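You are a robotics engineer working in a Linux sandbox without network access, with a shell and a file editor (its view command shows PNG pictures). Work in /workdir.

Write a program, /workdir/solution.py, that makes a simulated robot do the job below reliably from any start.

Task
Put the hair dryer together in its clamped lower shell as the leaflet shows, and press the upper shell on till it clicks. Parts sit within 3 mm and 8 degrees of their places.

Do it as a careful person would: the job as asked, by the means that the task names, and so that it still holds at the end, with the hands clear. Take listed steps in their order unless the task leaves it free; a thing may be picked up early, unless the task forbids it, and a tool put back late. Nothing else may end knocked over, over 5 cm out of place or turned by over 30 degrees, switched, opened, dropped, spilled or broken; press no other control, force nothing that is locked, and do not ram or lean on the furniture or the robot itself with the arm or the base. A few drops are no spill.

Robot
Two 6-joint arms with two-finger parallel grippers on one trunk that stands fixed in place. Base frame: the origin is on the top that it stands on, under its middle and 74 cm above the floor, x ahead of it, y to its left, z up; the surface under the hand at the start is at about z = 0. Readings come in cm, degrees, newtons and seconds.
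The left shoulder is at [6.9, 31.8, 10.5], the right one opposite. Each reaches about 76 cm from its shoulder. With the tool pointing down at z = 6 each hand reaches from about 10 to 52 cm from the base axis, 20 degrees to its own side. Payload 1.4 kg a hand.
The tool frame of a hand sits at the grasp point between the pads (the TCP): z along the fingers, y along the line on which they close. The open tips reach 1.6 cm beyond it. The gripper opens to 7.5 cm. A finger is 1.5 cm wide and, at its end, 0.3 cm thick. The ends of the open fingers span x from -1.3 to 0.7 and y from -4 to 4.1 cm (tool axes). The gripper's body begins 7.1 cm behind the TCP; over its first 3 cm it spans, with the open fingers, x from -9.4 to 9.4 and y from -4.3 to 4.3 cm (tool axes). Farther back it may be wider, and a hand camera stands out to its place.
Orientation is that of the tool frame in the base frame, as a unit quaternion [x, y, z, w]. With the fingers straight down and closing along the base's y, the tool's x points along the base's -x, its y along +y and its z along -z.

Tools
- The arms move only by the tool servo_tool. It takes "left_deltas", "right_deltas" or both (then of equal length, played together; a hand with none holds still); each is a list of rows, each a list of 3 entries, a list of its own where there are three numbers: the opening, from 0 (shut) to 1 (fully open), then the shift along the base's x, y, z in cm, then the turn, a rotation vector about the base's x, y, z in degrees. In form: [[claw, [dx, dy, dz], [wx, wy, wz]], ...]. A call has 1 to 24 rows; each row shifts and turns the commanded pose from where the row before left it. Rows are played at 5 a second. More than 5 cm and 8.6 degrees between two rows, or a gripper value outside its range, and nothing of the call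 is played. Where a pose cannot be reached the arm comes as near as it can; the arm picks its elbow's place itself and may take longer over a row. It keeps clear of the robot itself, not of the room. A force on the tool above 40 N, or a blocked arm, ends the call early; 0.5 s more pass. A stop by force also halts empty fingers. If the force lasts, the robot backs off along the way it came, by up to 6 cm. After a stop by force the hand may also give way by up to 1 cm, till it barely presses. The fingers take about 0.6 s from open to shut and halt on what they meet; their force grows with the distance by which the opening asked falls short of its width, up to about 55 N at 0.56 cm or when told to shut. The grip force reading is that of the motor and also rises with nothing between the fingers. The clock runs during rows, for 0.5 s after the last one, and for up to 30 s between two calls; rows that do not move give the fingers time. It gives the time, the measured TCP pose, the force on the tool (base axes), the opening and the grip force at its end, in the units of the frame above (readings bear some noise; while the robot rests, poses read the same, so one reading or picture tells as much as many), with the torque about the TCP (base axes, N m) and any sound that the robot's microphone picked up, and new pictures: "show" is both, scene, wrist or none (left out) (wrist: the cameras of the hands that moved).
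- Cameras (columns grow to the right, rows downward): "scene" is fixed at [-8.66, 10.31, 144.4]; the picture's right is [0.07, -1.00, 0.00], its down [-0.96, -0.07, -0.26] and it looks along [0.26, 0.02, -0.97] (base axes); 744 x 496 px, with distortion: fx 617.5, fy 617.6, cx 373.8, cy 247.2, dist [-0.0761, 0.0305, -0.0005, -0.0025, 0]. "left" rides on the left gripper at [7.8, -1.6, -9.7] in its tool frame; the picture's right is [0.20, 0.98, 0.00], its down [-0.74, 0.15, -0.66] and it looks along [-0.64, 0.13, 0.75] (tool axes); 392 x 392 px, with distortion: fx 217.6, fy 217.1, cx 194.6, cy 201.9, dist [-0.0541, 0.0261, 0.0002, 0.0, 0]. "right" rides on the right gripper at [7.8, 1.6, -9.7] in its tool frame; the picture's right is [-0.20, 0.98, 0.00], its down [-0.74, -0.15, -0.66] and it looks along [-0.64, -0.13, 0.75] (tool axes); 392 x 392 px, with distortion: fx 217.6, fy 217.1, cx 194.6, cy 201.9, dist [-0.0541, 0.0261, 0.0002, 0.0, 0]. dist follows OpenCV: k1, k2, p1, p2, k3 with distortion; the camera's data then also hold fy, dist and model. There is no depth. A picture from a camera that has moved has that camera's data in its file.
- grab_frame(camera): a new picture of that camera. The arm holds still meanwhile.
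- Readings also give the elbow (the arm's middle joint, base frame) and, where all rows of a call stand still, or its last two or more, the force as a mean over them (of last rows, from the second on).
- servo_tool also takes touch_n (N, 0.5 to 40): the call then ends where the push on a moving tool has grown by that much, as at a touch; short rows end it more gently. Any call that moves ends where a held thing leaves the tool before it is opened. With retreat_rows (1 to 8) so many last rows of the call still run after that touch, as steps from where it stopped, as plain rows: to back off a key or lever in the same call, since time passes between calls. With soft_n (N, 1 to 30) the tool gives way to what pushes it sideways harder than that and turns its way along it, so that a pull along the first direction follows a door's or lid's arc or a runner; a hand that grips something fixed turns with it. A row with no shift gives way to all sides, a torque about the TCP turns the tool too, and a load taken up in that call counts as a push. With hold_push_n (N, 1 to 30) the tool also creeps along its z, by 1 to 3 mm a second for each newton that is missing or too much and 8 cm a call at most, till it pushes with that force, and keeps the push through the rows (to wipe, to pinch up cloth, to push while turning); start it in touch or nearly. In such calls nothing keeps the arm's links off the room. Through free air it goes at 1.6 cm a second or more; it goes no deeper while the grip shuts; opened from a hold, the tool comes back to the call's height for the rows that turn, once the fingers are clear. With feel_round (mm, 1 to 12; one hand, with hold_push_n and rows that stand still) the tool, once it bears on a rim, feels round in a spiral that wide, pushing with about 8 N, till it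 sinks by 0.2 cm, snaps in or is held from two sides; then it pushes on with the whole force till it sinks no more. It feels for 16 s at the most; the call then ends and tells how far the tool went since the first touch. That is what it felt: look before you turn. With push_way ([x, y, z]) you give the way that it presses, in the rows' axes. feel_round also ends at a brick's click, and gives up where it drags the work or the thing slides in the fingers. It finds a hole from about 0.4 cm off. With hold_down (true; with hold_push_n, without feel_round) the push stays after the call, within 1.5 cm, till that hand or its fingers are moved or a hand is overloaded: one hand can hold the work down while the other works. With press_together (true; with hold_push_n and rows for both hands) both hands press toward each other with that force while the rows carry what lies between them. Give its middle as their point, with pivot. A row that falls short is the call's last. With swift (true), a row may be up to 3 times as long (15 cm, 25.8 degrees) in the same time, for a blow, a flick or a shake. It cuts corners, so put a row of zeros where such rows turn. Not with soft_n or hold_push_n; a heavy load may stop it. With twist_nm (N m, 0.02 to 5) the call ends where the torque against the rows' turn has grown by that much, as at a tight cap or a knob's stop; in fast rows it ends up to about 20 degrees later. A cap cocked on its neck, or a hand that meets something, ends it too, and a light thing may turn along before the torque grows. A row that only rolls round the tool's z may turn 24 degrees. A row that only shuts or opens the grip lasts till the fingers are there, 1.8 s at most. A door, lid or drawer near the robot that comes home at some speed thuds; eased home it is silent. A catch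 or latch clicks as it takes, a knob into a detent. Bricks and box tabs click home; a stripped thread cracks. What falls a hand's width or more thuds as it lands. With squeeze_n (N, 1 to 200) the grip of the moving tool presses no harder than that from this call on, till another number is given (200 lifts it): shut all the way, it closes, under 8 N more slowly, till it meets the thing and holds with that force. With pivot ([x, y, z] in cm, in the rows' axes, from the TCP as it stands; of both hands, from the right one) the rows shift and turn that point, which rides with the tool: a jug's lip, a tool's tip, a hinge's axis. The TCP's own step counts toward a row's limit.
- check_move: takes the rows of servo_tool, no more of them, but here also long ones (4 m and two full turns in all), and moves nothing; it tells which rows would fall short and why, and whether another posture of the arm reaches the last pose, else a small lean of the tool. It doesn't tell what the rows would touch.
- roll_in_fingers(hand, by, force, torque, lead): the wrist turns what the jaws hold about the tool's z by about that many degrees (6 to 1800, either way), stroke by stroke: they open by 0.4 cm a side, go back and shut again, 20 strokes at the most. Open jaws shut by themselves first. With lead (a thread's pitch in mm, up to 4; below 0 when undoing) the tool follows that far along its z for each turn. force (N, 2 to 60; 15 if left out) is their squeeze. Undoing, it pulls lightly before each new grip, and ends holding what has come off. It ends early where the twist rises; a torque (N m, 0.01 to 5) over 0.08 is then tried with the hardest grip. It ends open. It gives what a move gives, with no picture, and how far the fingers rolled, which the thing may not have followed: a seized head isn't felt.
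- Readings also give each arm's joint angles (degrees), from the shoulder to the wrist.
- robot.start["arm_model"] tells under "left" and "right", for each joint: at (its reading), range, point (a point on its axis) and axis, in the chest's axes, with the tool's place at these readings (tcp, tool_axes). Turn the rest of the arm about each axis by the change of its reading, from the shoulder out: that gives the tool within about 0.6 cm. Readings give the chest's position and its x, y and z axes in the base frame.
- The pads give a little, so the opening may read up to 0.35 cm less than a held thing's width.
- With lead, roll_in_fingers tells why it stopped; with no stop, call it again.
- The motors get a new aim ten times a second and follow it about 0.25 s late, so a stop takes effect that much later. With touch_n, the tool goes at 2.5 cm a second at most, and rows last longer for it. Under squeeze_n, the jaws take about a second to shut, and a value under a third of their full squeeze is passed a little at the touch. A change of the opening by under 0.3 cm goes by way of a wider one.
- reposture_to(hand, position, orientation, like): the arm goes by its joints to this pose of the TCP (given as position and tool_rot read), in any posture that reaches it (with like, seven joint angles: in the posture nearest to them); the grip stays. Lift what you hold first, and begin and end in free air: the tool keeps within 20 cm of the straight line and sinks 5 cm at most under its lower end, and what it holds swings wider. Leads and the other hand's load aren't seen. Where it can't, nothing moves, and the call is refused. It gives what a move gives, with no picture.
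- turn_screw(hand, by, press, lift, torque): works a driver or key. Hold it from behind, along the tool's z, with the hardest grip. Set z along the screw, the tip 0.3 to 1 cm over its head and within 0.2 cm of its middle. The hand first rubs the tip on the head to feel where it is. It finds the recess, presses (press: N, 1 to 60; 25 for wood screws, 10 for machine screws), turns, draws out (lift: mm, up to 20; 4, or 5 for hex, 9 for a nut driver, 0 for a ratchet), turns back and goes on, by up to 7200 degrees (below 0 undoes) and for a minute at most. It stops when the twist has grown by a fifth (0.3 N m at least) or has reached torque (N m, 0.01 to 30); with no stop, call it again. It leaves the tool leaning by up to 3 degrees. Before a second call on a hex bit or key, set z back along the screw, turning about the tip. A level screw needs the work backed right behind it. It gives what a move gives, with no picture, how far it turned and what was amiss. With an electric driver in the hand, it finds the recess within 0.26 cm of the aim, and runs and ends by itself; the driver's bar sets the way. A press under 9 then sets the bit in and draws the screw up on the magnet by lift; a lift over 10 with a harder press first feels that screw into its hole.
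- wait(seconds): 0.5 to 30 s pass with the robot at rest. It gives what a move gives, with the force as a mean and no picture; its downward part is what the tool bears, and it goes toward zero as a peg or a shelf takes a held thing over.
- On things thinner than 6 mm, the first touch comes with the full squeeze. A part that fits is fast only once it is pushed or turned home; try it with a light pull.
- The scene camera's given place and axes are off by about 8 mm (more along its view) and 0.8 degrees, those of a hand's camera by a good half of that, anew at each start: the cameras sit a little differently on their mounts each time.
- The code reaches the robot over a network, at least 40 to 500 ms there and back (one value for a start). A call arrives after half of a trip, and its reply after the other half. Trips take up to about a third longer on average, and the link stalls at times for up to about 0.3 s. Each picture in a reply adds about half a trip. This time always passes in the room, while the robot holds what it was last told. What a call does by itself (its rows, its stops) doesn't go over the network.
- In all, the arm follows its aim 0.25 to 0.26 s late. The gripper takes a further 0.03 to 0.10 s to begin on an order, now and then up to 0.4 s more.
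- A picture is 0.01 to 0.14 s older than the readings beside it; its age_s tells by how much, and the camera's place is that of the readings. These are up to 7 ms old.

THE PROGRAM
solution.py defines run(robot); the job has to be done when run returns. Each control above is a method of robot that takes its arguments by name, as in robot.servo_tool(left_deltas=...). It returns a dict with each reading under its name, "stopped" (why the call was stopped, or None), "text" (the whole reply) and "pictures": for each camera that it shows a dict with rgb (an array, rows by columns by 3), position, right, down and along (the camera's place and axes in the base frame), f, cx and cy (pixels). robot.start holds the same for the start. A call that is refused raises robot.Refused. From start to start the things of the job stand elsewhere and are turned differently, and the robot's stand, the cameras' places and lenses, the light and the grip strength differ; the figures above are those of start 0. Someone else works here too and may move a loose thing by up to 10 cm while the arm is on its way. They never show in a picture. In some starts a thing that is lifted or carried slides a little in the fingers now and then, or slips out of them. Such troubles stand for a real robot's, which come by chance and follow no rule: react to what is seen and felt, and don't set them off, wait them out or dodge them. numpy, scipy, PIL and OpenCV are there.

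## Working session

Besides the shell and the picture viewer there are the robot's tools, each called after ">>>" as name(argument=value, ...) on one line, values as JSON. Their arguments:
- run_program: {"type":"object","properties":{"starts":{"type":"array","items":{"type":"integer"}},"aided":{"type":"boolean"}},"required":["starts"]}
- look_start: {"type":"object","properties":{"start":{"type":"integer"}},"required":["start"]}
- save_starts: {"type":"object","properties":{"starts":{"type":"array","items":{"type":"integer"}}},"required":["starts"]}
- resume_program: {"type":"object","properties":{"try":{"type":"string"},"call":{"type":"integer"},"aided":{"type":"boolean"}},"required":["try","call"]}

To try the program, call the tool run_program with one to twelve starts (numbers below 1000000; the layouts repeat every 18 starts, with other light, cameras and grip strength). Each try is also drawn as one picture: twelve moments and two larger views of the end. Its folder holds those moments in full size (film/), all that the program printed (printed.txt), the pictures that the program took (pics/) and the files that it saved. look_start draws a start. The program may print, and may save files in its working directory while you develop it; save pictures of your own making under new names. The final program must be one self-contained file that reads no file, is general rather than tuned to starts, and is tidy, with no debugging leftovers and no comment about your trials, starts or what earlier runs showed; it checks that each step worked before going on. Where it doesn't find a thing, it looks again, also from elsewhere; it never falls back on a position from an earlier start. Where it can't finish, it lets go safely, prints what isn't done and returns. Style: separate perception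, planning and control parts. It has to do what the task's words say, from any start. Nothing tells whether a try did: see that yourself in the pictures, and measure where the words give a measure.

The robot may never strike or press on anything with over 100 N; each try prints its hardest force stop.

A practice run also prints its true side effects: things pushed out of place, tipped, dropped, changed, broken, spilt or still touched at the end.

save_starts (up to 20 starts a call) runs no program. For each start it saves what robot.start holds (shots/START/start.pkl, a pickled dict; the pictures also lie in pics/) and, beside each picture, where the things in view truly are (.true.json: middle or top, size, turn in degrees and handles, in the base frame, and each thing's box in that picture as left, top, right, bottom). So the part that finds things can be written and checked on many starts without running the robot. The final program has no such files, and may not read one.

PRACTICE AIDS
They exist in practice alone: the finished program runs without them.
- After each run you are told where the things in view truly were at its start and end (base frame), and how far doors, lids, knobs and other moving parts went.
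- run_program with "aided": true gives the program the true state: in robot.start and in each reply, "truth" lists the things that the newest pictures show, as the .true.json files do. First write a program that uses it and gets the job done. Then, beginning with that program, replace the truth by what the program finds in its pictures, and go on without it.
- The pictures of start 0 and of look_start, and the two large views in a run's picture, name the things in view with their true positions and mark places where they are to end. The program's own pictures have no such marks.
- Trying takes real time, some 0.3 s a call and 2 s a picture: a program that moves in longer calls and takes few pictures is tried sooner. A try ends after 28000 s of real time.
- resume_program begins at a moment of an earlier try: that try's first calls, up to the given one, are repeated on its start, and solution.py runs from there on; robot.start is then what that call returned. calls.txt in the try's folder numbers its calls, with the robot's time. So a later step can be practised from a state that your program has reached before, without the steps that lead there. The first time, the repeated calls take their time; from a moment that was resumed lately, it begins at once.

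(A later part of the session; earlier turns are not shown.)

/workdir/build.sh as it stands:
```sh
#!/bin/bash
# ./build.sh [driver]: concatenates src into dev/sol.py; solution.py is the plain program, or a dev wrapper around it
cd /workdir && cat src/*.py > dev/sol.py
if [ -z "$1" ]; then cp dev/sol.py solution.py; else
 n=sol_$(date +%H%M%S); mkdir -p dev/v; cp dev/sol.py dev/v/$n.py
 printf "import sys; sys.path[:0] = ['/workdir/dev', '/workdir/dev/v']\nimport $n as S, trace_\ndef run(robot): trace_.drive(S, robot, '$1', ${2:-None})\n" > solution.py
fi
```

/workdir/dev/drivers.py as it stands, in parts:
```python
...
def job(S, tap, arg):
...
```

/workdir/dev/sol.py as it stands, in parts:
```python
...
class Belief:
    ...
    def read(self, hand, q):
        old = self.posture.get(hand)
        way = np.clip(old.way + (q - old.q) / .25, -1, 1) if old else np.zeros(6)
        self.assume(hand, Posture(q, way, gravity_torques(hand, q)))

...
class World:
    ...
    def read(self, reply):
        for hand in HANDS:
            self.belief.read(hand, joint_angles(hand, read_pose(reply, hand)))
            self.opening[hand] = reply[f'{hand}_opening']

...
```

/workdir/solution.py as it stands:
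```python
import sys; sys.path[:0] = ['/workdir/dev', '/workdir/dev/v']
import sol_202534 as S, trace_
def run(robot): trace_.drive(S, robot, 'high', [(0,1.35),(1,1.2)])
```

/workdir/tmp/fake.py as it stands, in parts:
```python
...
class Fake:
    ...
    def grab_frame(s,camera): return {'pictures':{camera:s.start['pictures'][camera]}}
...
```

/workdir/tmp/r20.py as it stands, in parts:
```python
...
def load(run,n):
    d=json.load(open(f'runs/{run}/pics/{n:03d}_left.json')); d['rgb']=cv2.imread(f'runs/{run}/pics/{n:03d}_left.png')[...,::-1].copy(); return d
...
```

```bash
cd /workdir && cat >> dev/drivers.py <<'EOF'
def rejob(S, tap, arg):
    """job from a resumed moment"""
    pics=dict(tap.start.get('pictures') or {})
    for cam in ('scene','left','right'):
        if cam not in pics: pics[cam]=tap.grab_frame(camera=cam)['pictures'][cam]
    tap.start=dict(tap.start); tap.start['pictures']=pics
    print(list(tap.start))
    return job(S,tap,arg)
EOF
./build.sh rejob "[8]"; sed -n 436,446p runs/035_start136/calls.txt | cut -c1-150; cat runs/040_start136/printed.txt | tail -8; sed -n 1,140p src/40_world.py
```

```text
436 611.8 s servo_tool
437 613.3 s servo_tool
438 614.8 s servo_tool
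439 620.2 s servo_tool
440 624.1 s servo_tool
441 624.3 s grab_frame
442 628.3 s servo_tool
443 628.5 s grab_frame
444 633.4 s servo_tool
445 634.2 s servo_tool
446 635.1 s servo_tool
  File "/workdir/dev/v/sol_201459.py", line 1148, in __init__
    self.belief, self.rng = Belief(start), np.random.default_rng(0)
                            ~~~~~~^^^^^^^
  File "/workdir/dev/v/sol_201459.py", line 945, in __init__
    mount = inv(read_pose(start, hand)) @ camera_pose(start['pictures'][hand])
                                                      ~~~~~~~~~~~~~~~~~^^^^^^
KeyError: 'right'
calls 0 cpu 0 s robot time 624.3 MB 89

# ======================================================================================================================
# Perception: finding things and keeping track of them
# ======================================================================================================================

FAR = 2000.     # height of an eye that looks straight down on things


def rated_fit(picture, thing, others, T, prior, spread):
    fit = fit_edges(picture, thing.mesh, others, T, prior, spread)
    if fit:
        fit.quality = np.sqrt(max(fit.colours, 0) * fit.edges) / thing.clarity
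    return fit


def distinct(places):
    return [place for k, place in enumerate(places) if all(length(place - earlier) > 1.2 for earlier in places[:k])]


def top_probes(thing, rest):
    """Points, paints and weights that tell a thing from above: its upper faces, and a rim where it is not."""
    corners = apply(rest, thing.mesh.vertices)
    step = np.clip(thing.mesh.radius / 25, .2, .6)
    xs, ys = (np.arange(low - 2, high + 2, step) for low, high in zip(corners.min(0)[:2], corners.max(0)[:2]))
    xy = grid(xs, ys)
    rays = np.c_[xy * [-1, 1] / FAR, np.ones(len(xy))]
    depth, owner, paint, _ = cast(rays, [(thing.mesh, inv(shift(z=FAR) @ DOWN) @ rest)], np.zeros(3))
    away, nearest = distance_transform_edt((owner < 0).reshape(len(xs), -1), step, return_indices=True)
    away, nearest = away.ravel(), (nearest[0] * len(ys) + nearest[1]).ravel()
    groups = [np.flatnonzero((owner == 0) & (paint == k)) for k in np.unique(paint[owner == 0])]
    shares = np.sqrt([len(group) for group in groups])
    groups = [thinned(group, 1 + int(130 * share / shares.sum())) for group, share in zip(groups, shares)]
    inside, rim = np.concatenate(groups), thinned(np.flatnonzero((away > 1.1) & (away < 1.9)), 60)
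    chosen = np.r_[inside, rim]
    weights = np.r_[np.full(len(inside), 1 / len(inside)), np.full(len(rim), -.8 / len(rim))]
    return np.c_[xy[chosen], FAR - depth[nearest[chosen]]], paint[nearest[chosen]], weights


class TopView:
    """Pictures laid over one another on level planes. Masked pixels are left out."""
    CELL, PAD = .5, 64
    XS, YS = np.arange(-16, 100, CELL), np.arange(-70, 90, CELL)
    CELLS = grid(XS, YS).reshape(len(XS), len(YS), 2)
    LEVELS = np.array([.3, 1.8, 3.2, 4.6, 6.5, 10, 14, 18, 22])

    def __init__(self, pictures, masks):
        self.pictures, self.masks, self.layers = pictures, masks, {}

    def layer(self, level):
        """For each paint, its share in each cell; and how well each cell has been seen."""
        if level not in self.layers:
            cells = np.insert(self.CELLS, 2, self.LEVELS[level], -1)
            total, seen = np.zeros((len(PAINTS), *cells.shape[:2]), np.float32), np.zeros(cells.shape[:2], np.float32)
            for picture, mask in zip(self.pictures, self.masks):
                P = apply(inv(picture.pose), cells)
                uv = picture.lens.project(P).astype(np.float32)
                fineness = picture.lens.focal[0] * (picture.pose[2, 3] - cells[..., 2]) / np.square(P).sum(-1)
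                weight = picture.shows(P) * (sample(mask.astype(np.uint8), uv) == 0) * np.clip(fineness, 0, 8) ** 2
                total += np.array([sample(paint, uv) for paint in picture.paints]) * weight.astype(np.float32)
                seen += weight
            self.layers[level] = (total / (seen + .3)).astype(np.uint8), seen
        return self.layers[level]

    def share(self, paint):
        return self.layer(0)[0][PAINT[paint]] / 255

    def spots(self, level, paint, size):
        """A paint's share without the areas that are wider than that."""
        shares, seen = self.layer(level)
        areas = np.where(seen > .5, shares[paint] / (1 - .3 / (seen + .31)), 255).astype(np.float32)
        areas = cv2.morphologyEx(areas, cv2.MORPH_OPEN, np.ones((int(max(size, 8) / self.CELL) | 1,) * 2, np.uint8))
        return np.maximum(shares[paint] - areas, 0)

    def matches(self, thing, rest, allowed, count):
        """The places where a thing matches best: (score, pose), the best first."""
        points, paints, weights = top_probes(thing, rest)
        levels = abs(points[:, 2:] - self.LEVELS).argmin(1)
        maps = {key: np.pad(self.spots(*key, 2.4 * thing.mesh.radius), self.PAD) for key in set(zip(levels, paints))}
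        yaws = np.linspace(0, 360, int(np.clip(4 * thing.mesh.radius, 8, 60)), endpoint=False)
        best, best_yaw = np.full(allowed.shape, -1, np.float32), np.zeros(allowed.shape)
        for yaw in yaws:
            score = np.zeros_like(best)
            offsets = np.round(apply(rz(yaw), points)[:, :2] / self.CELL).astype(int) + self.PAD
            for (i, j), level, paint, weight in zip(offsets, levels, paints, weights):
                cv2.scaleAdd(maps[level, paint][i:i + len(self.XS), j:j + len(self.YS)], weight / 255, score, score)
            best_yaw[score > best] = yaw
            best = np.maximum(best, score)
        best, found = np.where(allowed, best, -1), []
        for _ in range(count):
            at = np.unravel_index(best.argmax(), best.shape)
            found.append((float(best[at]), shift(*self.CELLS[at]) @ rz(best_yaw[at]) @ rest))
            best[length(self.CELLS - self.CELLS[at]) < max(3, thing.mesh.radius / 2)] = -1
        return found


class World:
    """What the robot knows: the filter, the things in it, the top view and the room that is free of walls."""
    GOOD = .6       # the quality from which a fit is believed

    def __init__(self, start):
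        self.belief, self.rng = Belief(start), np.random.default_rng(0)
        self.known, self.survey, self.overview, self.inland = [], [], None, None
        self.opening, self.widths, self.tones, self.evidence = {}, {}, {}, {}
        self.read(start)
        self.footing = np.vstack([self.balls(hand)[0][:, :2] for hand in HANDS] + [[(-35, -38), (-35, 38)]])
        self.walls = ConvexHull(self.footing).equations

    def read(self, reply):
        for hand in HANDS:
            self.belief.read(hand, joint_angles(hand, read_pose(reply, hand)))
            self.opening[hand] = reply[f'{hand}_opening']

    def pose(self, thing):
        return self.belief.body(thing.name)

    def put(self, thing, T, sigmas, holder=None):
        self.belief.put(thing.name, T, sigmas, holder)
        if thing not in self.known:
            self.known.append(thing)

    def forget(self, thing):
        self.known = [other for other in self.known if other is not thing]
        self.evidence.pop(thing, None)

    def tie(self, thing, anchor, offset, sigmas):
        """Put a thing at about that offset from another."""
        self.put(thing, self.pose(anchor) @ offset, [9, 9, 9, 30, 30, 30])
        self.belief.absorb(lambda x: inv(self.belief.body(anchor.name, x)) @ self.belief.body(thing.name, x),
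                           offset, inv(covariance(offset, sigmas)))

    def holder(self, thing):
        return self.belief.holder[thing.name] if thing in self.known else None

    def in_dryer(self, part):
        return inv(self.pose(LOWER_SHELL)) @ self.pose(part)

    def homes(self, part):
        """Where a part belongs in the dryer and, if it is a disc, in the rack."""
        racked = [self.pose(RACK) @ DISCS[part.name][0]] if part in DISC_PARTS and RACK in self.known else []
        return [self.pose(LOWER_SHELL) @ part.seat] + racked
```

>>> resume_program(try="035_start136", call=441, aided=true)

```text
start 136: the program ran to its end; ended at 885 s after 131 calls; force stops 0; side effects: none; picture: runs/042_start136/film.png
truly, at the start (base frame, cm): nozzle grille middle [26.5, 44.0, 3.0], turned -90.0 degrees; lint filter middle [27.5, 49.0, 4.1], turned -90.0 degrees; intake grille middle [27.5, 54.0, 4.1], turned -90.0 degrees; heater coil middle [12.1, 46.7, 2.6], turned -170.0 degrees; fan motor middle [30.1, 64.2, 3.6], turned -117.0 degrees; cool-air button middle [20.2, 15.9, 1.6], turned 132.0 degrees; speed switch middle [40.7, 8.8, 1.6], turned 62.0 degrees; capacitor middle [31.9, -23.8, 1.4], turned -20.0 degrees; cord sleeve middle [16.8, -20.2, 1.2], turned 153.0 degrees; upper dryer shell middle [54.6, -13.0, 2.1], turned 99.0 degrees; leaflet middle [57.5, 23.4, 13.3], turned -91.0 degrees
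truly, at the end (base frame, cm): nozzle grille middle [35.5, 36.3, 5.1], turned -90.0 degrees; lint filter middle [35.5, 21.4, 5.1], turned -90.0 degrees; intake grille middle [35.5, 20.2, 5.2], turned -90.0 degrees; heater coil middle [35.5, 32.5, 5.2], turned -90.0 degrees; fan motor middle [35.5, 25.2, 5.1], turned -90.0 degrees; cool-air button middle [29.9, 24.4, 5.5], turned 89.0 degrees; heat switch middle [27.6, 24.4, 5.5], turned 90.0 degrees; speed switch middle [25.3, 24.4, 5.5], turned 90.0 degrees; capacitor middle [22.8, 24.4, 5.0], turned 90.0 degrees; cord sleeve middle [16.8, -20.2, 1.2], turned 153.0 degrees; upper dryer shell middle [54.6, -13.0, 2.1], turned 99.0 degrees; leaflet middle [57.5, 23.4, 13.3], turned -91.0 degrees
['stopped', 'text', 't', 'left_position', 'left_tool_rot', 'left_force', 'left_torque', 'left_opening', 'left_grasp_force', 'left_joint angles', 'left_elbow', 'right_position', 'right_tool_rot', 'right_force', 'right_torque', 'right_opening', 'right_grasp_force', 'right_joint angles', 'right_elbow', 'chest position', 'chest axes', 'taken', 'truth', 'pictures', 'arm_model']
fitted ['capaci']
calls 131 cpu 87 s robot time 884.8 MB 211
```

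```bash
cd /workdir && grep -v '^\[[0-9]*\]  ' runs/042_start136/log.txt | cut -c1-220 | head -60
```

```text
[4] SURVEY t None
[17] recognise upper shell [17, 15, 13, 10, 8, 6, 4] q0.00  3s
[17] recognise cool-air button [17, 15, 13, 10, 8, 6, 4] q0.00  5s
[17] recognise heat switch [17, 15, 13, 10, 8, 6, 4] q0.00  4s
[17] recognise speed switch [17, 15, 13, 10, 8, 6, 4] q0.00  4s
[17] recognise capacitor [17, 15, 13, 10, 8, 6, 4] q0.89 at [19.19 -1.77  0.9 ] y-27 err [ 0.39 -0.27 -0.  ] y-1 (t90) 2s
[17] recognise cord sleeve [17, 15, 13, 10, 8, 6, 4] q0.90 at [ 16.89 -19.75   1.18] y-116 err [ 0.09  0.45 -0.02] y1 (t0) 6s
[17] recognise fan motor [17, 15, 13, 10, 8, 6, 4] q0.65 at [36.19 22.34  4.69] y172 err [ 0.69 -2.86 -0.41] y-8 (t2) 9s
[17] recognise heater coil [17, 15, 13, 10, 8, 6, 4] q0.00  14s
[17] FIND capacitor t None
[20] recognise capacitor [20] q1.01 at [18.76 -1.32  0.89] y155 err [-0.04  0.18 -0.01] y1 (t90) 1s
[22] recognise capacitor [20, 22] q1.06 at [18.9  -1.2   0.79] y-24 err [ 0.1   0.3  -0.11] y2 (t90) 0s
[22] ROUTE capacitor left lean0 w1.1 to [30.  5.] > right lean43 w1.1 to [25.  5.] > left lean0 w1.8 to [23. 25.] 16.8 (6s)
[22] PICK left capacitor   t None
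[30] opening left 0.00 -> 1.01 grip 29.4
[32] ROUTE capacitor left lean2 w1.1 to [30.  5.] > right lean43 w1.1 to [25.  5.] > left lean0 w1.8 to [23. 25.] 15.6 (5s)
[32] PUT_DOWN left capacitor  t None
[46] opening left 2.30 -> 2.33 grip 0.0
[48] ROUTE capacitor right lean43 w1.1 to [30.  5.] > left lean0 w1.8 to [23. 25.] 12.9 (5s)
[49] PICK right capacitor   t 760.4
[66] opening right 0.00 -> 1.04 grip 28.9
[68] ROUTE capacitor right lean44 w1.1 to [30.  5.] > left lean0 w1.8 to [23. 25.] 9.7 (4s)
[68] PUT_DOWN right capacitor  t None
[90] opening right 2.30 -> 2.33 grip 0.1
[92] ROUTE capacitor left lean0 w1.8 to [23. 25.] 0.1 (0s)
[94] PICK left capacitor   t 832.4
[106] opening left 0.00 -> 1.71 grip 29.9
[108] ROUTE capacitor left lean2 w1.8 to [23. 25.] 0.0 (0s)
[108] INSERT left capacitor lower shell  t None
[127] opening left 4.00 -> 2.52 grip 0.0
[128] opening left 2.47 -> 2.45 grip 0.0
[130] IN PLACE? capacitor True [ 0.02  0.01 -0.05] [0.04 0.66] truth {'name': 'capacitor', 'centre': [22.8, 24.4, 5.0], 'size': [1.8, 1.1, 2.1], 'yaw': 90.0, 'tilt': 0, 'foot_top_z': [4.0, 6.1]}
```

```bash
cd /workdir && ./build.sh && awk 'length>120' solution.py | wc -l && python3 -m pyflakes solution.py 2>&1 | head; python3 -c "import ast;ast.parse(open('solution.py').read())" && cp solution.py tmp/solution_043.py && rm -rf tmp/src_043 && cp -r src tmp/src_043 && head -40 solution.py && df -h /workdir | tail -1
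```

```text
0
python3.13: No module named pyflakes
"""Assemble a hair dryer in its clamped lower shell with two light arms.

Perception  finds the workplace and the parts by fitting shape models to the pictures. One Kalman filter holds
            their poses together with the errors of the arms and cameras.
Planning    chooses views, grips (by way of the table where one grip will not do) and clear paths.
Control     moves the arms, checks each grip and each fit, and tries again where one fails.

Lengths are in cm, angles in degrees, poses are 4 x 4 matrices. The dryer's frame has its origin on the table under
the crossing of barrel and handle, y toward the nozzle and x away from the handle. A fitted part has the same axes.
"""
from contextlib import contextmanager, suppress
from dataclasses import dataclass, field
from functools import cached_property, partial
from itertools import product

import cv2
import numpy as np
from scipy.ndimage import distance_transform_edt
from scipy.spatial import ConvexHull
from scipy.spatial.transform import Rotation

# ======================================================================================================================
# Geometry
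# ======================================================================================================================

DEG = np.pi / 180


def turn(axis, degrees):
    angle = np.radians(degrees)
    T = np.tile(np.eye(4), np.shape(angle) + (1, 1))
    i, j = (axis + 1) % 3, (axis + 2) % 3
    T[..., i, i] = T[..., j, j] = np.cos(angle)
    T[..., j, i], T[..., i, j] = np.sin(angle), -np.sin(angle)
    return T


rx, ry, rz = (partial(turn, axis) for axis in range(3))


/dev/vda        252G  5.6G   76G   7% /
```

>>> run_program(starts=[140,141,142,143,144,145,146,147,148,149])

```text
start 140: the program ran to its end; ended at 827 s after 614 calls; force stops 0; side effects: none; picture: runs/043_start140/film.png
truly, at the start (base frame, cm): nozzle grille middle [31.5, 39.0, 3.0], turned -90.0 degrees; lint filter middle [32.5, 44.0, 4.1], turned -90.0 degrees; intake grille middle [32.5, 49.0, 4.1], turned -90.0 degrees; heater coil middle [31.4, 33.6, 3.1], turned -63.0 degrees; fan motor middle [46.8, 62.0, 3.6], turned -112.0 degrees; heat switch middle [22.5, -26.0, 1.6], turned -40.0 degrees; speed switch middle [47.5, -1.0, 1.6], turned -2.0 degrees; cord sleeve middle [42.2, -36.5, 1.2], turned 63.0 degrees; upper dryer shell middle [52.6, -19.5, 2.2], turned 79.0 degrees; clean sled middle [30.0, 91.0, 1.6], turned -90.0 degrees; taped drive lid middle [42.1, 87.0, 2.5], turned -90.0 degrees
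truly, at the end (base frame, cm): nozzle grille middle [40.5, 31.3, 5.1], turned -90.0 degrees; cool-air button middle [34.9, 19.4, 5.5], turned 90.0 degrees; heat switch middle [32.6, 19.4, 5.5], turned -90.0 degrees; speed switch middle [30.3, 19.4, 5.5], turned -90.0 degrees; cord sleeve middle [24.2, 19.4, 5.2], turned -92.0 degrees; upper dryer shell middle [34.1, 23.1, 7.2], turned -90.0 degrees; leaflet middle [60.8, 25.6, 13.3], turned -91.0 degrees
The hair dryer is assembled and its upper shell has clicked home.

start 141: the program ran to its end; ended at 834 s after 662 calls; force stops 0; side effects: none; picture: runs/043_start141/film.png
truly, at the start (base frame, cm): nozzle grille middle [31.5, 39.0, 3.0], turned -90.0 degrees; lint filter middle [32.5, 44.0, 4.1], turned -90.0 degrees; intake grille middle [32.5, 49.0, 4.1], turned -90.0 degrees; heater coil middle [50.0, 18.5, 2.6], turned 64.0 degrees; fan motor middle [25.9, 58.7, 3.6], turned -161.0 degrees; cool-air button middle [17.3, -8.5, 1.6], turned 38.0 degrees; heat switch middle [45.1, -13.8, 1.9], turned -101.0 degrees; speed switch middle [25.8, 9.4, 1.6], turned 109.0 degrees; capacitor middle [26.3, -16.4, 1.1], turned -69.0 degrees; cord sleeve middle [25.0, 3.4, 1.2], turned -118.0 degrees; upper dryer shell middle [51.2, -29.4, 2.2], turned 94.0 degrees; leaflet middle [62.4, 17.0, 13.3], turned -90.0 degrees
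truly, at the end (base frame, cm): cool-air button middle [34.9, 19.4, 5.5], turned 90.0 degrees; heat switch middle [32.6, 19.4, 5.5], turned -90.0 degrees; upper dryer shell middle [34.1, 23.1, 7.2], turned -90.0 degrees; leaflet middle [62.4, 17.0, 13.3], turned -90.0 degrees
The hair dryer is assembled and its upper shell has clicked home.

start 142: the program ran to its end; ended at 775 s after 545 calls; force stops 0; side effects: none; picture: runs/043_start142/film.png
truly, at the start (base frame, cm): lint filter middle [27.5, 39.0, 4.1], turned -90.0 degrees; intake grille middle [27.5, 44.0, 4.1], turned -90.0 degrees; heater coil middle [23.5, 23.8, 3.2], turned -132.0 degrees; fan motor middle [16.5, 48.6, 3.6], turned 1.0 degrees; cool-air button middle [18.9, -27.6, 1.6], turned 151.0 degrees; heat switch middle [22.7, 3.0, 1.6], turned -21.0 degrees; speed switch middle [23.1, -38.3, 1.6], turned 140.0 degrees; capacitor middle [40.8, 4.7, 1.1], turned -28.0 degrees; cord sleeve middle [15.1, -34.3, 1.2], turned 174.0 degrees; upper dryer shell middle [35.1, -20.5, 2.2], turned -90.0 degrees; leaflet middle [56.8, 11.8, 13.3], turned -87.0 degrees
truly, at the end (base frame, cm): cool-air button middle [29.9, 14.4, 5.5], turned -90.0 degrees; heat switch middle [27.6, 14.4, 5.5], turned 90.0 degrees; speed switch middle [25.3, 14.4, 5.5], turned -90.0 degrees; cord sleeve middle [19.2, 14.5, 5.2], turned -90.0 degrees; upper dryer shell middle [29.2, 18.1, 7.2], turned -90.0 degrees; leaflet middle [56.8, 11.8, 13.3], turned -87.0 degrees
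cord sleeve: the cord sleeve is not where it was
The hair dryer is assembled and its upper shell has clicked home.

start 143: the program ran to its end; ended at 924 s after 697 calls; force stops 0; side effects: none; picture: runs/043_start143/film.png
truly, at the start (base frame, cm): nozzle grille middle [31.5, 39.0, 3.0], turned -90.0 degrees; lint filter middle [32.5, 44.0, 4.1], turned -90.0 degrees; intake grille middle [32.5, 49.0, 4.1], turned -90.0 degrees; heater coil middle [47.0, 5.3, 2.6], turned -129.0 degrees; fan motor middle [27.3, 27.3, 4.2], turned -107.0 degrees; cool-air button middle [18.1, 11.3, 1.6], turned 126.0 degrees; speed switch middle [15.6, 3.8, 1.6], turned 124.0 degrees; capacitor middle [13.8, 14.3, 1.1], turned 136.0 degrees; cord sleeve middle [23.0, -21.0, 1.2], turned 148.0 degrees; upper dryer shell middle [57.2, -24.4, 1.9], turned -34.0 degrees; leaflet middle [62.6, 18.2, 13.3], turned -90.0 degrees
truly, at the end (base frame, cm): nozzle grille middle [40.5, 31.3, 5.1], turned -90.0 degrees; cool-air button middle [34.9, 19.4, 5.5], turned -90.0 degrees; heat switch middle [32.6, 19.4, 5.5], turned -90.0 degrees; speed switch middle [30.3, 19.4, 5.5], turned 90.0 degrees; cord sleeve middle [24.2, 19.4, 5.2], turned -91.0 degrees; upper dryer shell middle [34.1, 23.1, 7.2], turned -90.0 degrees; leaflet middle [62.6, 18.2, 13.3], turned -90.0 degrees
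The hair dryer is assembled and its upper shell has clicked home.

start 144: the program ran to its end; ended at 1072 s after 719 calls; force stops 0; side effects: none; picture: runs/043_start144/film.png
truly, at the start (base frame, cm): nozzle grille middle [31.5, 39.0, 3.0], turned -90.0 degrees; lint filter middle [32.5, 44.0, 4.1], turned -90.0 degrees; intake grille middle [32.5, 49.0, 4.1], turned -90.0 degrees; heater coil middle [17.3, 35.2, 2.6], turned 167.0 degrees; fan motor middle [27.3, 25.6, 4.2], turned 53.0 degrees; cool-air button middle [21.3, -23.7, 1.6], turned -49.0 degrees; heat switch middle [18.8, 17.1, 1.6], turned 27.0 degrees; speed switch middle [24.0, 9.9, 1.6], turned 33.0 degrees; capacitor middle [48.2, 7.5, 1.1], turned -162.0 degrees; cord sleeve middle [23.3, -31.4, 1.2], turned 174.0 degrees; upper dryer shell middle [55.4, -22.1, 2.2], turned 62.0 degrees; clean sled middle [30.0, 91.0, 1.6], turned -90.0 degrees; taped drive lid middle [42.1, 87.0, 2.5], turned -90.0 degrees
truly, at the end (base frame, cm): intake grille middle [40.5, 15.0, 5.1], turned -90.0 degrees; cool-air button middle [34.9, 19.4, 5.5], turned 90.0 degrees; heat switch middle [32.6, 19.4, 5.5], turned 90.0 degrees; speed switch middle [30.3, 19.4, 5.5], turned 90.0 degrees; cord sleeve middle [24.2, 19.4, 5.2], turned -90.0 degrees; upper dryer shell middle [34.1, 23.1, 7.2], turned -90.0 degrees; leaflet middle [61.8, 17.8, 13.3], turned -91.0 degrees
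The hair dryer is assembled and its upper shell has clicked home.

start 145: the program ran to its end; ended at 941 s after 712 calls; force stops 0; side effects: none; picture: runs/043_start145/film.png
truly, at the start (base frame, cm): nozzle grille middle [31.5, 39.0, 3.0], turned -90.0 degrees; lint filter middle [32.5, 44.0, 4.1], turned -90.0 degrees; intake grille middle [32.5, 49.0, 4.1], turned -90.0 degrees; heater coil middle [16.0, 38.5, 2.6], turned 138.0 degrees; fan motor middle [29.3, 26.7, 4.2], turned -23.0 degrees; cool-air button middle [43.3, 5.3, 1.6], turned -141.0 degrees; heat switch middle [17.8, 14.4, 1.6], turned 125.0 degrees; speed switch middle [35.6, 2.3, 1.6], turned 19.0 degrees; capacitor middle [38.7, 9.3, 1.1], turned -75.0 degrees; cord sleeve middle [28.5, -31.5, 1.2], turned -160.0 degrees; upper dryer shell middle [54.7, -26.5, 2.2], turned 99.0 degrees; clean sled middle [30.0, 91.0, 1.6], turned -90.0 degrees; taped drive lid middle [42.1, 87.0, 2.5], turned -90.0 degrees
truly, at the end (base frame, cm): cool-air button middle [34.9, 19.4, 5.5], turned -90.0 degrees; heat switch middle [32.6, 19.4, 5.5], turned 90.0 degrees; speed switch middle [30.3, 19.4, 5.5], turned 90.0 degrees; cord sleeve middle [24.2, 19.4, 5.2], turned -90.0 degrees; upper dryer shell middle [34.1, 23.1, 7.2], turned -90.0 degrees; leaflet middle [62.4, 17.0, 13.3], turned -90.0 degrees
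The hair dryer is assembled and its upper shell has clicked home.

start 146: the program ran to its end; ended at 1056 s after 625 calls; force stops 0; side effects: none; picture: runs/043_start146/film.png
truly, at the start (base frame, cm): nozzle grille middle [26.5, 34.0, 3.0], turned -90.0 degrees; lint filter middle [27.5, 39.0, 4.1], turned -90.0 degrees; intake grille middle [27.5, 44.0, 4.1], turned -90.0 degrees; heater coil middle [34.1, 50.8, 2.8], turned 93.0 degrees; fan motor middle [15.1, 17.9, 3.6], turned 154.0 degrees; cool-air button middle [29.4, 2.5, 1.6], turned 125.0 degrees; heat switch middle [37.5, 1.3, 1.6], turned -99.0 degrees; speed switch middle [7.7, -2.1, 1.6], turned -122.0 degrees; cord sleeve middle [11.9, -12.8, 1.2], turned 119.0 degrees; upper dryer shell middle [45.9, -28.6, 2.2], turned 92.0 degrees; leaflet middle [54.0, 15.3, 13.3], turned -96.0 degrees
truly, at the end (base frame, cm): intake grille middle [35.5, 10.0, 5.2], turned -90.0 degrees; cool-air button middle [29.9, 14.4, 5.5], turned -91.0 degrees; heat switch middle [27.6, 14.4, 5.5], turned -90.0 degrees; speed switch middle [25.3, 14.4, 5.5], turned 90.0 degrees; cord sleeve middle [19.2, 14.4, 5.2], turned -90.0 degrees; upper dryer shell middle [29.2, 18.1, 7.2], turned -90.0 degrees; leaflet middle [54.0, 15.3, 13.3], turned -96.0 degrees
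heater coil: the heater coil is not where it was
The hair dryer is assembled and its upper shell has clicked home.

start 147: the program ran to its end; ended at 759 s after 570 calls; force stops 0; side effects: none; picture: runs/043_start147/film.png
truly, at the start (base frame, cm): nozzle grille middle [31.5, 29.0, 3.0], turned -90.0 degrees; lint filter middle [32.5, 34.0, 4.1], turned -90.0 degrees; intake grille middle [32.5, 39.0, 4.1], turned -90.0 degrees; heater coil middle [58.8, 39.3, 2.6], turned -152.0 degrees; fan motor middle [35.1, 48.3, 3.6], turned -72.0 degrees; cool-air button middle [40.9, 1.4, 1.6], turned 32.0 degrees; speed switch middle [55.0, -13.9, 1.6], turned 51.0 degrees; capacitor middle [44.6, -6.9, 1.1], turned -20.0 degrees; cord sleeve middle [41.4, -44.9, 1.2], turned -86.0 degrees; upper dryer shell middle [40.1, -25.5, 2.2], turned -90.0 degrees; leaflet middle [60.4, 10.7, 13.3], turned -91.0 degrees
truly, at the end (base frame, cm): nozzle grille middle [40.5, 21.3, 5.1], turned -90.0 degrees; cool-air button middle [34.9, 9.4, 5.5], turned 89.0 degrees; heat switch middle [32.6, 9.4, 5.5], turned -90.0 degrees; cord sleeve middle [24.2, 9.3, 5.2], turned -90.0 degrees; upper dryer shell middle [34.1, 13.1, 7.2], turned -89.0 degrees; leaflet middle [61.0, 11.8, 13.3], turned -90.0 degrees
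The hair dryer is assembled and its upper shell has clicked home.

start 148: the program ran to its end; ended at 969 s after 646 calls; force stops 0; side effects: none; picture: runs/043_start148/film.png
truly, at the start (base frame, cm): nozzle grille middle [31.5, 39.0, 3.0], turned -90.0 degrees; lint filter middle [32.5, 44.0, 4.1], turned -90.0 degrees; intake grille middle [32.5, 49.0, 4.1], turned -90.0 degrees; heater coil middle [44.3, 62.3, 2.6], turned -125.0 degrees; fan motor middle [23.9, 55.7, 3.6], turned -176.0 degrees; cool-air button middle [8.2, 8.2, 1.6], turned 179.0 degrees; heat switch middle [19.1, 1.1, 1.6], turned 45.0 degrees; speed switch middle [55.8, -15.6, 1.6], turned -6.0 degrees; capacitor middle [40.7, 2.9, 1.1], turned -29.0 degrees; cord sleeve middle [32.7, -32.7, 1.2], turned -83.0 degrees; upper dryer shell middle [40.1, -15.5, 2.2], turned -90.0 degrees; clean sled middle [30.0, 91.0, 1.6], turned -90.0 degrees; taped drive lid middle [42.1, 87.0, 2.5], turned -90.0 degrees
truly, at the end (base frame, cm): intake grille middle [40.5, 15.0, 5.2], turned -90.0 degrees; cool-air button middle [34.9, 19.4, 5.5], turned -91.0 degrees; heat switch middle [32.6, 19.4, 5.5], turned 90.0 degrees; speed switch middle [30.3, 19.4, 5.5], turned 90.0 degrees; cord sleeve middle [24.2, 19.4, 5.2], turned -90.0 degrees; upper dryer shell middle [34.1, 23.1, 7.2], turned -90.0 degrees; leaflet middle [60.7, 18.9, 13.3], turned -93.0 degrees
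upper shell: stopped in row 7 (right hand): the held thing left the tool; the commanded pose is now the measured one
The hair dryer is assembled and its upper shell has clicked home.

start 149: the program ran to its end; ended at 895 s after 661 calls; force stops 0; side effects: none; picture: runs/043_start149/film.png
truly, at the start (base frame, cm): nozzle grille middle [31.5, 39.0, 3.0], turned -90.0 degrees; lint filter middle [32.5, 44.0, 4.1], turned -90.0 degrees; intake grille middle [32.5, 49.0, 4.1], turned -90.0 degrees; heater coil middle [20.8, 58.3, 2.6], turned -60.0 degrees; fan motor middle [59.2, 54.9, 3.6], turned 96.0 degrees; cool-air button middle [28.4, 6.9, 1.6], turned 131.0 degrees; heat switch middle [28.5, -30.7, 1.7], turned 138.0 degrees; speed switch middle [41.1, 9.6, 1.6], turned -124.0 degrees; capacitor middle [31.2, 25.9, 1.7], turned -91.0 degrees; cord sleeve middle [15.2, -17.3, 1.2], turned -29.0 degrees; upper dryer shell middle [41.1, -16.6, 2.2], turned -89.0 degrees; clean sled middle [30.0, 91.0, 1.6], turned -90.0 degrees; taped drive lid middle [42.1, 87.0, 2.5], turned -90.0 degrees
truly, at the end (base frame, cm): nozzle grille middle [40.5, 31.3, 5.1], turned -90.0 degrees; cool-air button middle [34.9, 19.4, 5.5], turned -90.0 degrees; heat switch middle [32.6, 19.4, 5.5], turned 90.0 degrees; speed switch middle [30.3, 19.4, 5.5], turned -90.0 degrees; cord sleeve middle [24.2, 19.5, 5.2], turned -90.0 degrees; upper dryer shell middle [34.1, 23.1, 7.2], turned -90.0 degrees; leaflet middle [59.4, 17.9, 13.3], turned -97.0 degrees
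cord sleeve: the right hand fell short
The hair dryer is assembled and its upper shell has clicked home.
```

```bash
cd /workdir && ls runs/043_start140 && ls runs/043_start140/pics | tail -24 | tr '\n' ' ' && cat runs/043_start140/pics/$(ls runs/043_start140/pics | grep json | tail -1) | head -c 600; echo; cat tmp/sheet2.py; cat tmp/inside.py; cat runs/043_start140/printed.txt
```

```text
calls.txt
film
film.png
pics
printed.txt
solution.py
573_right.json 573_right.png 583_right.json 583_right.png 586_right.json 586_right.png 603_right.json 603_right.png 609_left.json 609_left.png 612_left.json 612_left.png 619_left.json 619_left.png 621_left.json 621_left.png 630_left.json 630_left.png 647_left.json 647_left.png 649_left.json 649_left.png 663_left.json 663_left.png {"position": [31.29, 21.99, 22.26], "right": [0.33, 0.941, 0.0738], "down": [0.5878, -0.2661, 0.764], "along": [0.7387, -0.2087, -0.6409], "f": 217.6, "cx": 194.6, "cy": 201.9, "fy": 217.1, "dist": [-0.0541, 0.0261, 0.0002, 0.0, 0], "model": "radial", "age_s": 0.091}
import sys, cv2, numpy as np, glob
run=sys.argv[1]; ims=[]; S=int(sys.argv[3]) if len(sys.argv)>3 else 320; k=int(sys.argv[4]) if len(sys.argv)>4 else 5
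for n in sys.argv[2].split(','):
    for f in sorted(glob.glob(f'runs/{run}/pics/{int(n):03d}_*.png')):
        im=cv2.imread(f)
        if 'scene' not in f: im=im[:290,50:340]
        im=cv2.resize(im,(S,S),interpolation=cv2.INTER_CUBIC); im=((im/255.)**.7*255).astype(np.uint8); cv2.putText(im,f.split('/')[-1],(2,S-6),0,.5,(0,255,255)); ims.append(im)
ims+=[ims[0]*0]*(-len(ims)%k)
cv2.imwrite('tmp/a.png',np.vstack([np.hstack(ims[j:j+k]) for j in range(0,len(ims),k)]))
import sys, cv2, numpy as np, glob, json
def proj(c,p):
    d=np.array(p)-c['position']; z=d@c['along']
    x,y=d@c['right']/z,d@c['down']/z
    return np.array([c['f']*x+c['cx'],c['f']*y+c['cy']]),z
tiles=[]
for a in sys.argv[2:]:
    run,fx,fy,turn=a.split(':'); fx,fy,t=float(fx),float(fy),np.radians(float(turn)+90)
    R=np.array([[np.cos(t),-np.sin(t)],[np.sin(t),np.cos(t)]])
    W=lambda dx,dy,z=5.2: [*(np.array([fx,fy])+R@[dx,dy]),z]
    c_=[]
    for f in sorted(glob.glob(f'runs/{run}/pics/*_left.png')+glob.glob(f'runs/{run}/pics/*_right.png'),key=lambda f:int(f.split('/')[-1].split('_')[0])):
        c=json.load(open(f[:-3]+'json'))
        if 'position' not in c: continue
        u,z=proj(c,W(0,.7))
        if 5<z<36 and (15<u).all() and (u<377).all():
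            im=cv2.imread(f); u=u.astype(int); r=int(217*1.5/z)
            patch=im[max(0,u[1]-r):u[1]+r,max(0,u[0]-r):u[0]+r].astype(float)
            if (patch.min(2)>.7*np.percentile(im.min(2),90)).mean()>.5 and abs(patch[...,2].mean()-patch[...,0].mean())<40: c_.append(f)
    print(run,[x.split('/')[-1][:-4] for x in c_[-6:]])
    for f in c_[-int(sys.argv[1]):]:
        im=cv2.imread(f); im=((im/255.)**.65*255).astype(np.uint8); im=cv2.resize(im,(440,440),interpolation=cv2.INTER_CUBIC)
        cv2.putText(im,run[4:]+' '+f.split('/')[-1],(2,432),0,.6,(0,255,255),1); tiles.append(im)
k=4; tiles+=[tiles[0]*0]*(-len(tiles)%k)
cv2.imwrite('tmp/a.png',np.vstack([np.hstack(tiles[j:j+k]) for j in range(0,len(tiles),k)]))
The hair dryer is assembled and its upper shell has clicked home.
```

```bash
cd /workdir && cat > tmp/precl.py <<'EOF'
import sys, glob, json, numpy as np
# run:ux:uy:fx:fy -> calls of the last pictures of the open dryer
for a in sys.argv[1:]:
    run,ux,uy,fx,fy=a.split(':'); U=np.array([float(ux),float(uy),2]); F=np.array([float(fx)-4,float(fy)+2,5])
    calls=[int(l.split()[0]) for l in open(f'runs/{run}/calls.txt') if 'grab_frame' in l]
    fs=sorted([f for f in glob.glob(f'runs/{run}/pics/*.json') if int(f.split('/')[-1].split('_')[0])>0 and 'true' not in f],key=lambda f:int(f.split('/')[-1].split('_')[0]))
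    out=[]
    for k,f in zip(calls,fs):
        c=json.load(open(f))
        if 'scene' in f: out.append(f'{k}:scene'); continue
        p=np.array(c['position']); ax=np.array(c['along'])-.35*np.array(c['down']); hit=p+ax*(4-p[2])/ax[2]
        du,df=np.linalg.norm(hit-U),np.linalg.norm(hit-F)
        out.append(f"{k}/{f.split('/')[-1][:5]}{'U' if du<14 else 'F' if df<16 else '.'}")
    print(run,len(calls),len(fs),' '.join(out[-26:]))
EOF
python3 tmp/precl.py 043_start140:52.6:-19.5:40.5:19.4 043_start141:51.2:-29.4:40.5:19.4 043_start142:35.1:-20.5:35.5:14.4 043_start143:57.2:-24.4:40.5:19.4 043_start144:55.4:-22.1:40.5:19.4 043_start145:54.7:-26.5:40.5:19.4 043_start146:45.9:-28.6:35.5:14.4 043_start147:40.1:-25.5:40.5:9.4 043_start148:40.1:-15.5:40.5:19.4 043_start149:41.1:-16.6:40.5:19.4
printf 'def run(robot):\n    pass\n' > solution.py
```

```text
043_start140 109 109 444/488_r. 460/505_r. 468/513_l. 471/516_l. 480/526_l. 483/529_lF 489/535_lF 506/552_lF 508/554_lF 510/557_lF 512/559_lF 515/562_rU 517/564_rU 523/571_rU 525/573_rU 535/583_rU 538/586_r. 554/603_r. 560/609_l. 563/612_l. 570/619_l. 572/621_lF 580/630_lF 597/647_lF 599/649_lF 613/663_lF
043_start141 111 111 520/566_lF 522/568_l. 524/570_l. 528/575_l. 531/578_l. 535/582_l. 537/584_lF 543/590_lF 557/604_lF 559/606_lF 561/609_lF 564/612_rU 566/614_rU 572/620_rU 575/623_rU 582/630_rU 585/634_r. 601/650_r. 606/655_l. 609/658_l. 619/669_l. 621/671_lF 627/677_lF 646/696_lF 648/698_lF 661/711_lF
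043_start142 96 96 394/437_lF 402/445_lF 416/459_lF 419/463_r. 421/465_r. 426/470_r. 431/476_r. 433/478_r. 437/482_r. 439/484_r. 444/489_r. 448/494_rF 454/500_rF 472/518_rF 476/523_lF 478/525_lF 481/528_rU 483/530_rU 487/534_rU 489/536_rU 499/547_rU 502/550_rF 509/557_rF 526/574_rF 529/578_lF 544/593_lF
043_start143 109 109 444/487_r. 446/489_r. 451/494_l. 455/498_l. 460/504_l. 463/507_lF 470/514_lF 526/572_lF 581/628_lF 583/630_lF 585/632_lF 588/636_rU 590/638_rU 597/645_rU 602/650_rU 613/662_rU 616/665_r. 629/678_r. 636/686_l. 639/689_l. 644/694_l. 646/696_lF 653/703_lF 680/730_lF 682/733_lF 696/747_lF
043_start144 116 116 478/525_r. 493/540_r. 498/546_l. 504/552_l. 512/560_l. 514/562_lF 521/569_lF 555/605_lF 598/649_lF 600/651_lF 602/653_lF 605/656_rU 607/658_rU 612/664_rU 618/670_rU 628/680_rU 631/683_r. 646/699_r. 654/707_l. 657/710_l. 667/720_l. 670/724_lF 679/733_lF 700/754_lF 702/756_lF 718/773_lF
043_start145 121 121 545/593_lF 547/596_lF 549/598_lF 551/600_lF 553/602_lF 556/605_lF 561/610_lF 571/621_lF 573/623_lF 581/631_lF 607/658_lF 610/661_rU 612/663_rU 618/669_rU 620/671_rU 630/681_rU 633/685_r. 649/701_r. 654/706_l. 657/709_l. 662/714_l. 664/717_lF 671/724_lF 694/747_lF 696/749_lF 711/764_lF
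043_start146 108 108 472/520_l. 475/523_l. 478/527_l. 484/533_l. 486/535_l. 496/545_l. 499/549_lF 504/554_lF 525/575_lF 527/577_lF 529/580_lF 532/583_rU 534/585_rU 537/588_rU 540/591_rU 549/601_rU 552/604_r. 566/618_r. 572/624_l. 574/626_l. 578/631_l. 580/633_lF 586/639_lF 605/658_lF 607/660_lF 624/678_lF
043_start147 98 98 379/421_r. 383/425_r. 391/433_r. 393/435_rF 400/443_rF 423/466_rF 426/470_r. 428/472_r. 432/476_r. 436/480_r. 441/485_r. 444/489_rF 450/495_rF 478/523_rF 481/527_lF 483/529_lF 486/532_rU 488/534_rU 492/538_rU 494/540_rU 500/547_rU 503/550_rF 513/560_rF 553/601_rF 556/604_lF 569/618_lF
043_start148 114 114 498/544_lF 505/551_lF 522/569_lF 524/571_lF 526/573_lF 528/575_lF 531/578_rU 533/580_rU 538/585_rU 541/588_rU 547/595_rU 552/600_rU 554/602_rU 557/605_rU 560/608_rU 565/613_rU 567/615_r. 579/628_r. 585/634_l. 587/636_l. 595/644_l. 597/646_lF 607/657_lF 629/679_lF 631/681_lF 645/695_lF
043_start149 118 118 487/533_l. 505/552_l. 511/558_l. 513/560_l. 520/568_l. 523/571_lF 531/579_lF 551/599_lF 553/602_lF 555/604_lF 557/606_lF 560/609_rU 562/611_rU 565/614_rU 571/620_rU 576/625_rU 579/629_r. 592/642_r. 599/649_l. 604/654_l. 610/660_l. 613/664_lF 621/672_lF 642/693_lF 644/695_lF 660/711_lF
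```

>>> resume_program(try="043_start140", call=512, aided=true)

```text
start 140: the program ran to its end; ended at 679 s after 0 calls; force stops 0; side effects: none; picture: runs/044_start140/film.png
truly, at the start (base frame, cm): nozzle grille middle [31.5, 39.0, 3.0], turned -90.0 degrees; lint filter middle [32.5, 44.0, 4.1], turned -90.0 degrees; intake grille middle [32.5, 49.0, 4.1], turned -90.0 degrees; heater coil middle [31.4, 33.6, 3.1], turned -63.0 degrees; fan motor middle [46.8, 62.0, 3.6], turned -112.0 degrees; heat switch middle [22.5, -26.0, 1.6], turned -40.0 degrees; speed switch middle [47.5, -1.0, 1.6], turned -2.0 degrees; cord sleeve middle [42.2, -36.5, 1.2], turned 63.0 degrees; upper dryer shell middle [52.6, -19.5, 2.2], turned 79.0 degrees; clean sled middle [30.0, 91.0, 1.6], turned -90.0 degrees; taped drive lid middle [42.1, 87.0, 2.5], turned -90.0 degrees
truly, at the end (base frame, cm): nozzle grille middle [40.5, 31.3, 5.1], turned -90.0 degrees; lint filter middle [40.5, 16.4, 5.1], turned -90.0 degrees; intake grille middle [40.5, 15.0, 5.2], turned -90.0 degrees; heater coil middle [40.5, 27.5, 5.2], turned -90.0 degrees; fan motor middle [40.5, 20.1, 5.1], turned -90.0 degrees; cool-air button middle [34.9, 19.4, 5.5], turned 90.0 degrees; heat switch middle [32.6, 19.4, 5.5], turned -90.0 degrees; speed switch middle [30.3, 19.4, 5.5], turned -90.0 degrees; capacitor middle [27.8, 19.4, 5.0], turned -91.0 degrees; cord sleeve middle [24.2, 19.4, 5.2], turned -92.0 degrees; upper dryer shell middle [52.6, -19.5, 2.2], turned 79.0 degrees; leaflet middle [60.8, 25.6, 13.3], turned -91.0 degrees
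```

>>> resume_program(try="043_start141", call=561, aided=true)

```text
start 141: the program ran to its end; ended at 711 s after 0 calls; force stops 0; side effects: none; picture: runs/045_start141/film.png
truly, at the start (base frame, cm): nozzle grille middle [31.5, 39.0, 3.0], turned -90.0 degrees; lint filter middle [32.5, 44.0, 4.1], turned -90.0 degrees; intake grille middle [32.5, 49.0, 4.1], turned -90.0 degrees; heater coil middle [50.0, 18.5, 2.6], turned 64.0 degrees; fan motor middle [25.9, 58.7, 3.6], turned -161.0 degrees; cool-air button middle [17.3, -8.5, 1.6], turned 38.0 degrees; heat switch middle [45.1, -13.8, 1.9], turned -101.0 degrees; speed switch middle [25.8, 9.4, 1.6], turned 109.0 degrees; capacitor middle [26.3, -16.4, 1.1], turned -69.0 degrees; cord sleeve middle [25.0, 3.4, 1.2], turned -118.0 degrees; upper dryer shell middle [51.2, -29.4, 2.2], turned 94.0 degrees; leaflet middle [62.4, 17.0, 13.3], turned -90.0 degrees
truly, at the end (base frame, cm): nozzle grille middle [40.5, 31.3, 5.1], turned -90.0 degrees; lint filter middle [40.5, 16.4, 5.1], turned -90.0 degrees; intake grille middle [40.5, 15.0, 5.1], turned -90.0 degrees; heater coil middle [40.5, 27.5, 5.2], turned 90.0 degrees; fan motor middle [40.5, 20.2, 5.1], turned -90.0 degrees; cool-air button middle [34.9, 19.4, 5.5], turned 90.0 degrees; heat switch middle [32.6, 19.4, 5.5], turned -90.0 degrees; speed switch middle [30.3, 19.4, 5.5], turned 90.0 degrees; capacitor middle [27.8, 19.4, 5.0], turned -90.0 degrees; cord sleeve middle [24.2, 19.4, 5.2], turned -90.0 degrees; upper dryer shell middle [51.2, -29.4, 2.2], turned 94.0 degrees; leaflet middle [62.4, 17.0, 13.3], turned -90.0 degrees
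```

>>> resume_program(try="043_start142", call=478, aided=true)

```text
start 142: the program ran to its end; ended at 685 s after 0 calls; force stops 0; side effects: none; picture: runs/046_start142/film.png
truly, at the start (base frame, cm): lint filter middle [27.5, 39.0, 4.1], turned -90.0 degrees; intake grille middle [27.5, 44.0, 4.1], turned -90.0 degrees; heater coil middle [23.5, 23.8, 3.2], turned -132.0 degrees; fan motor middle [16.5, 48.6, 3.6], turned 1.0 degrees; cool-air button middle [18.9, -27.6, 1.6], turned 151.0 degrees; heat switch middle [22.7, 3.0, 1.6], turned -21.0 degrees; speed switch middle [23.1, -38.3, 1.6], turned 140.0 degrees; capacitor middle [40.8, 4.7, 1.1], turned -28.0 degrees; cord sleeve middle [15.1, -34.3, 1.2], turned 174.0 degrees; upper dryer shell middle [35.1, -20.5, 2.2], turned -90.0 degrees; leaflet middle [56.8, 11.8, 13.3], turned -87.0 degrees
truly, at the end (base frame, cm): nozzle grille middle [35.5, 26.3, 5.1], turned -90.0 degrees; lint filter middle [35.5, 11.4, 5.1], turned -90.0 degrees; intake grille middle [35.5, 10.0, 5.2], turned -90.0 degrees; heater coil middle [35.5, 22.5, 5.2], turned -90.0 degrees; fan motor middle [35.5, 15.2, 5.2], turned -90.0 degrees; cool-air button middle [29.9, 14.4, 5.5], turned -90.0 degrees; heat switch middle [27.6, 14.4, 5.5], turned 90.0 degrees; speed switch middle [25.3, 14.4, 5.5], turned -90.0 degrees; capacitor middle [22.8, 14.4, 5.0], turned -90.0 degrees; cord sleeve middle [19.2, 14.5, 5.2], turned -90.0 degrees; upper dryer shell middle [35.1, -20.5, 2.2], turned -90.0 degrees; leaflet middle [56.8, 11.8, 13.3], turned -87.0 degrees
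```

>>> resume_program(try="043_start143", call=585, aided=true)

```text
start 143: the program ran to its end; ended at 770 s after 0 calls; force stops 0; side effects: none; picture: runs/047_start143/film.png
truly, at the start (base frame, cm): nozzle grille middle [31.5, 39.0, 3.0], turned -90.0 degrees; lint filter middle [32.5, 44.0, 4.1], turned -90.0 degrees; intake grille middle [32.5, 49.0, 4.1], turned -90.0 degrees; heater coil middle [47.0, 5.3, 2.6], turned -129.0 degrees; fan motor middle [27.3, 27.3, 4.2], turned -107.0 degrees; cool-air button middle [18.1, 11.3, 1.6], turned 126.0 degrees; speed switch middle [15.6, 3.8, 1.6], turned 124.0 degrees; capacitor middle [13.8, 14.3, 1.1], turned 136.0 degrees; cord sleeve middle [23.0, -21.0, 1.2], turned 148.0 degrees; upper dryer shell middle [57.2, -24.4, 1.9], turned -34.0 degrees; leaflet middle [62.6, 18.2, 13.3], turned -90.0 degrees
truly, at the end (base frame, cm): nozzle grille middle [40.5, 31.3, 5.1], turned -90.0 degrees; lint filter middle [40.5, 16.4, 5.1], turned -90.0 degrees; intake grille middle [40.5, 15.2, 5.1], turned -90.0 degrees; heater coil middle [40.5, 27.5, 5.1], turned -90.0 degrees; fan motor middle [40.5, 20.2, 5.1], turned -90.0 degrees; cool-air button middle [34.9, 19.4, 5.5], turned -90.0 degrees; heat switch middle [32.6, 19.4, 5.5], turned -90.0 degrees; speed switch middle [30.3, 19.4, 5.5], turned 90.0 degrees; capacitor middle [27.8, 19.4, 5.0], turned -91.0 degrees; cord sleeve middle [24.2, 19.3, 5.2], turned -91.0 degrees; upper dryer shell middle [57.2, -24.4, 1.9], turned -34.0 degrees; leaflet middle [62.6, 18.2, 13.3], turned -90.0 degrees
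```

>>> resume_program(try="043_start144", call=602, aided=true)

```text
start 144: the program ran to its end; ended at 888 s after 0 calls; force stops 0; side effects: none; picture: runs/048_start144/film.png
truly, at the start (base frame, cm): nozzle grille middle [31.5, 39.0, 3.0], turned -90.0 degrees; lint filter middle [32.5, 44.0, 4.1], turned -90.0 degrees; intake grille middle [32.5, 49.0, 4.1], turned -90.0 degrees; heater coil middle [17.3, 35.2, 2.6], turned 167.0 degrees; fan motor middle [27.3, 25.6, 4.2], turned 53.0 degrees; cool-air button middle [21.3, -23.7, 1.6], turned -49.0 degrees; heat switch middle [18.8, 17.1, 1.6], turned 27.0 degrees; speed switch middle [24.0, 9.9, 1.6], turned 33.0 degrees; capacitor middle [48.2, 7.5, 1.1], turned -162.0 degrees; cord sleeve middle [23.3, -31.4, 1.2], turned 174.0 degrees; upper dryer shell middle [55.4, -22.1, 2.2], turned 62.0 degrees; clean sled middle [30.0, 91.0, 1.6], turned -90.0 degrees; taped drive lid middle [42.1, 87.0, 2.5], turned -90.0 degrees
truly, at the end (base frame, cm): nozzle grille middle [40.5, 31.3, 5.1], turned -90.0 degrees; lint filter middle [40.5, 16.4, 5.1], turned -90.0 degrees; intake grille middle [40.5, 15.0, 5.1], turned -90.0 degrees; heater coil middle [40.5, 27.5, 5.1], turned -90.0 degrees; fan motor middle [40.5, 20.1, 5.1], turned -90.0 degrees; cool-air button middle [34.9, 19.4, 5.5], turned 90.0 degrees; heat switch middle [32.6, 19.4, 5.5], turned 90.0 degrees; speed switch middle [30.3, 19.4, 5.5], turned 90.0 degrees; capacitor middle [27.8, 19.4, 5.0], turned -90.0 degrees; cord sleeve middle [24.2, 19.4, 5.2], turned -90.0 degrees; upper dryer shell middle [55.4, -22.1, 2.2], turned 62.0 degrees; leaflet middle [61.8, 17.8, 13.3], turned -91.0 degrees
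```

```bash
cd /workdir && ./build.sh && cmp solution.py runs/043_start140/solution.py && echo restored && uptime && ps aux --sort=-%cpu | head -5 | cut -c1-160
```

```text
restored
 23:59:22 up 11:52,  0 users,  load average: 0.00, 0.01, 0.00
USER       PID %CPU %MEM    VSZ   RSS TTY      STAT START   TIME COMMAND
root         1  0.4  0.3  66972 14124 ?        S<Ll 12:07   2:56 /process_api --firecracker-init --addr 0.0.0.0:2024 --max-ws-buffer-size 32768 --block-local-co
root      7765  0.0  0.0      0     0 ?        I    21:43   0:01 [kworker/0:0-virtio_vsock]
root        15  0.0  0.0      0     0 ?        I    12:07   0:05 [rcu_preempt]
```

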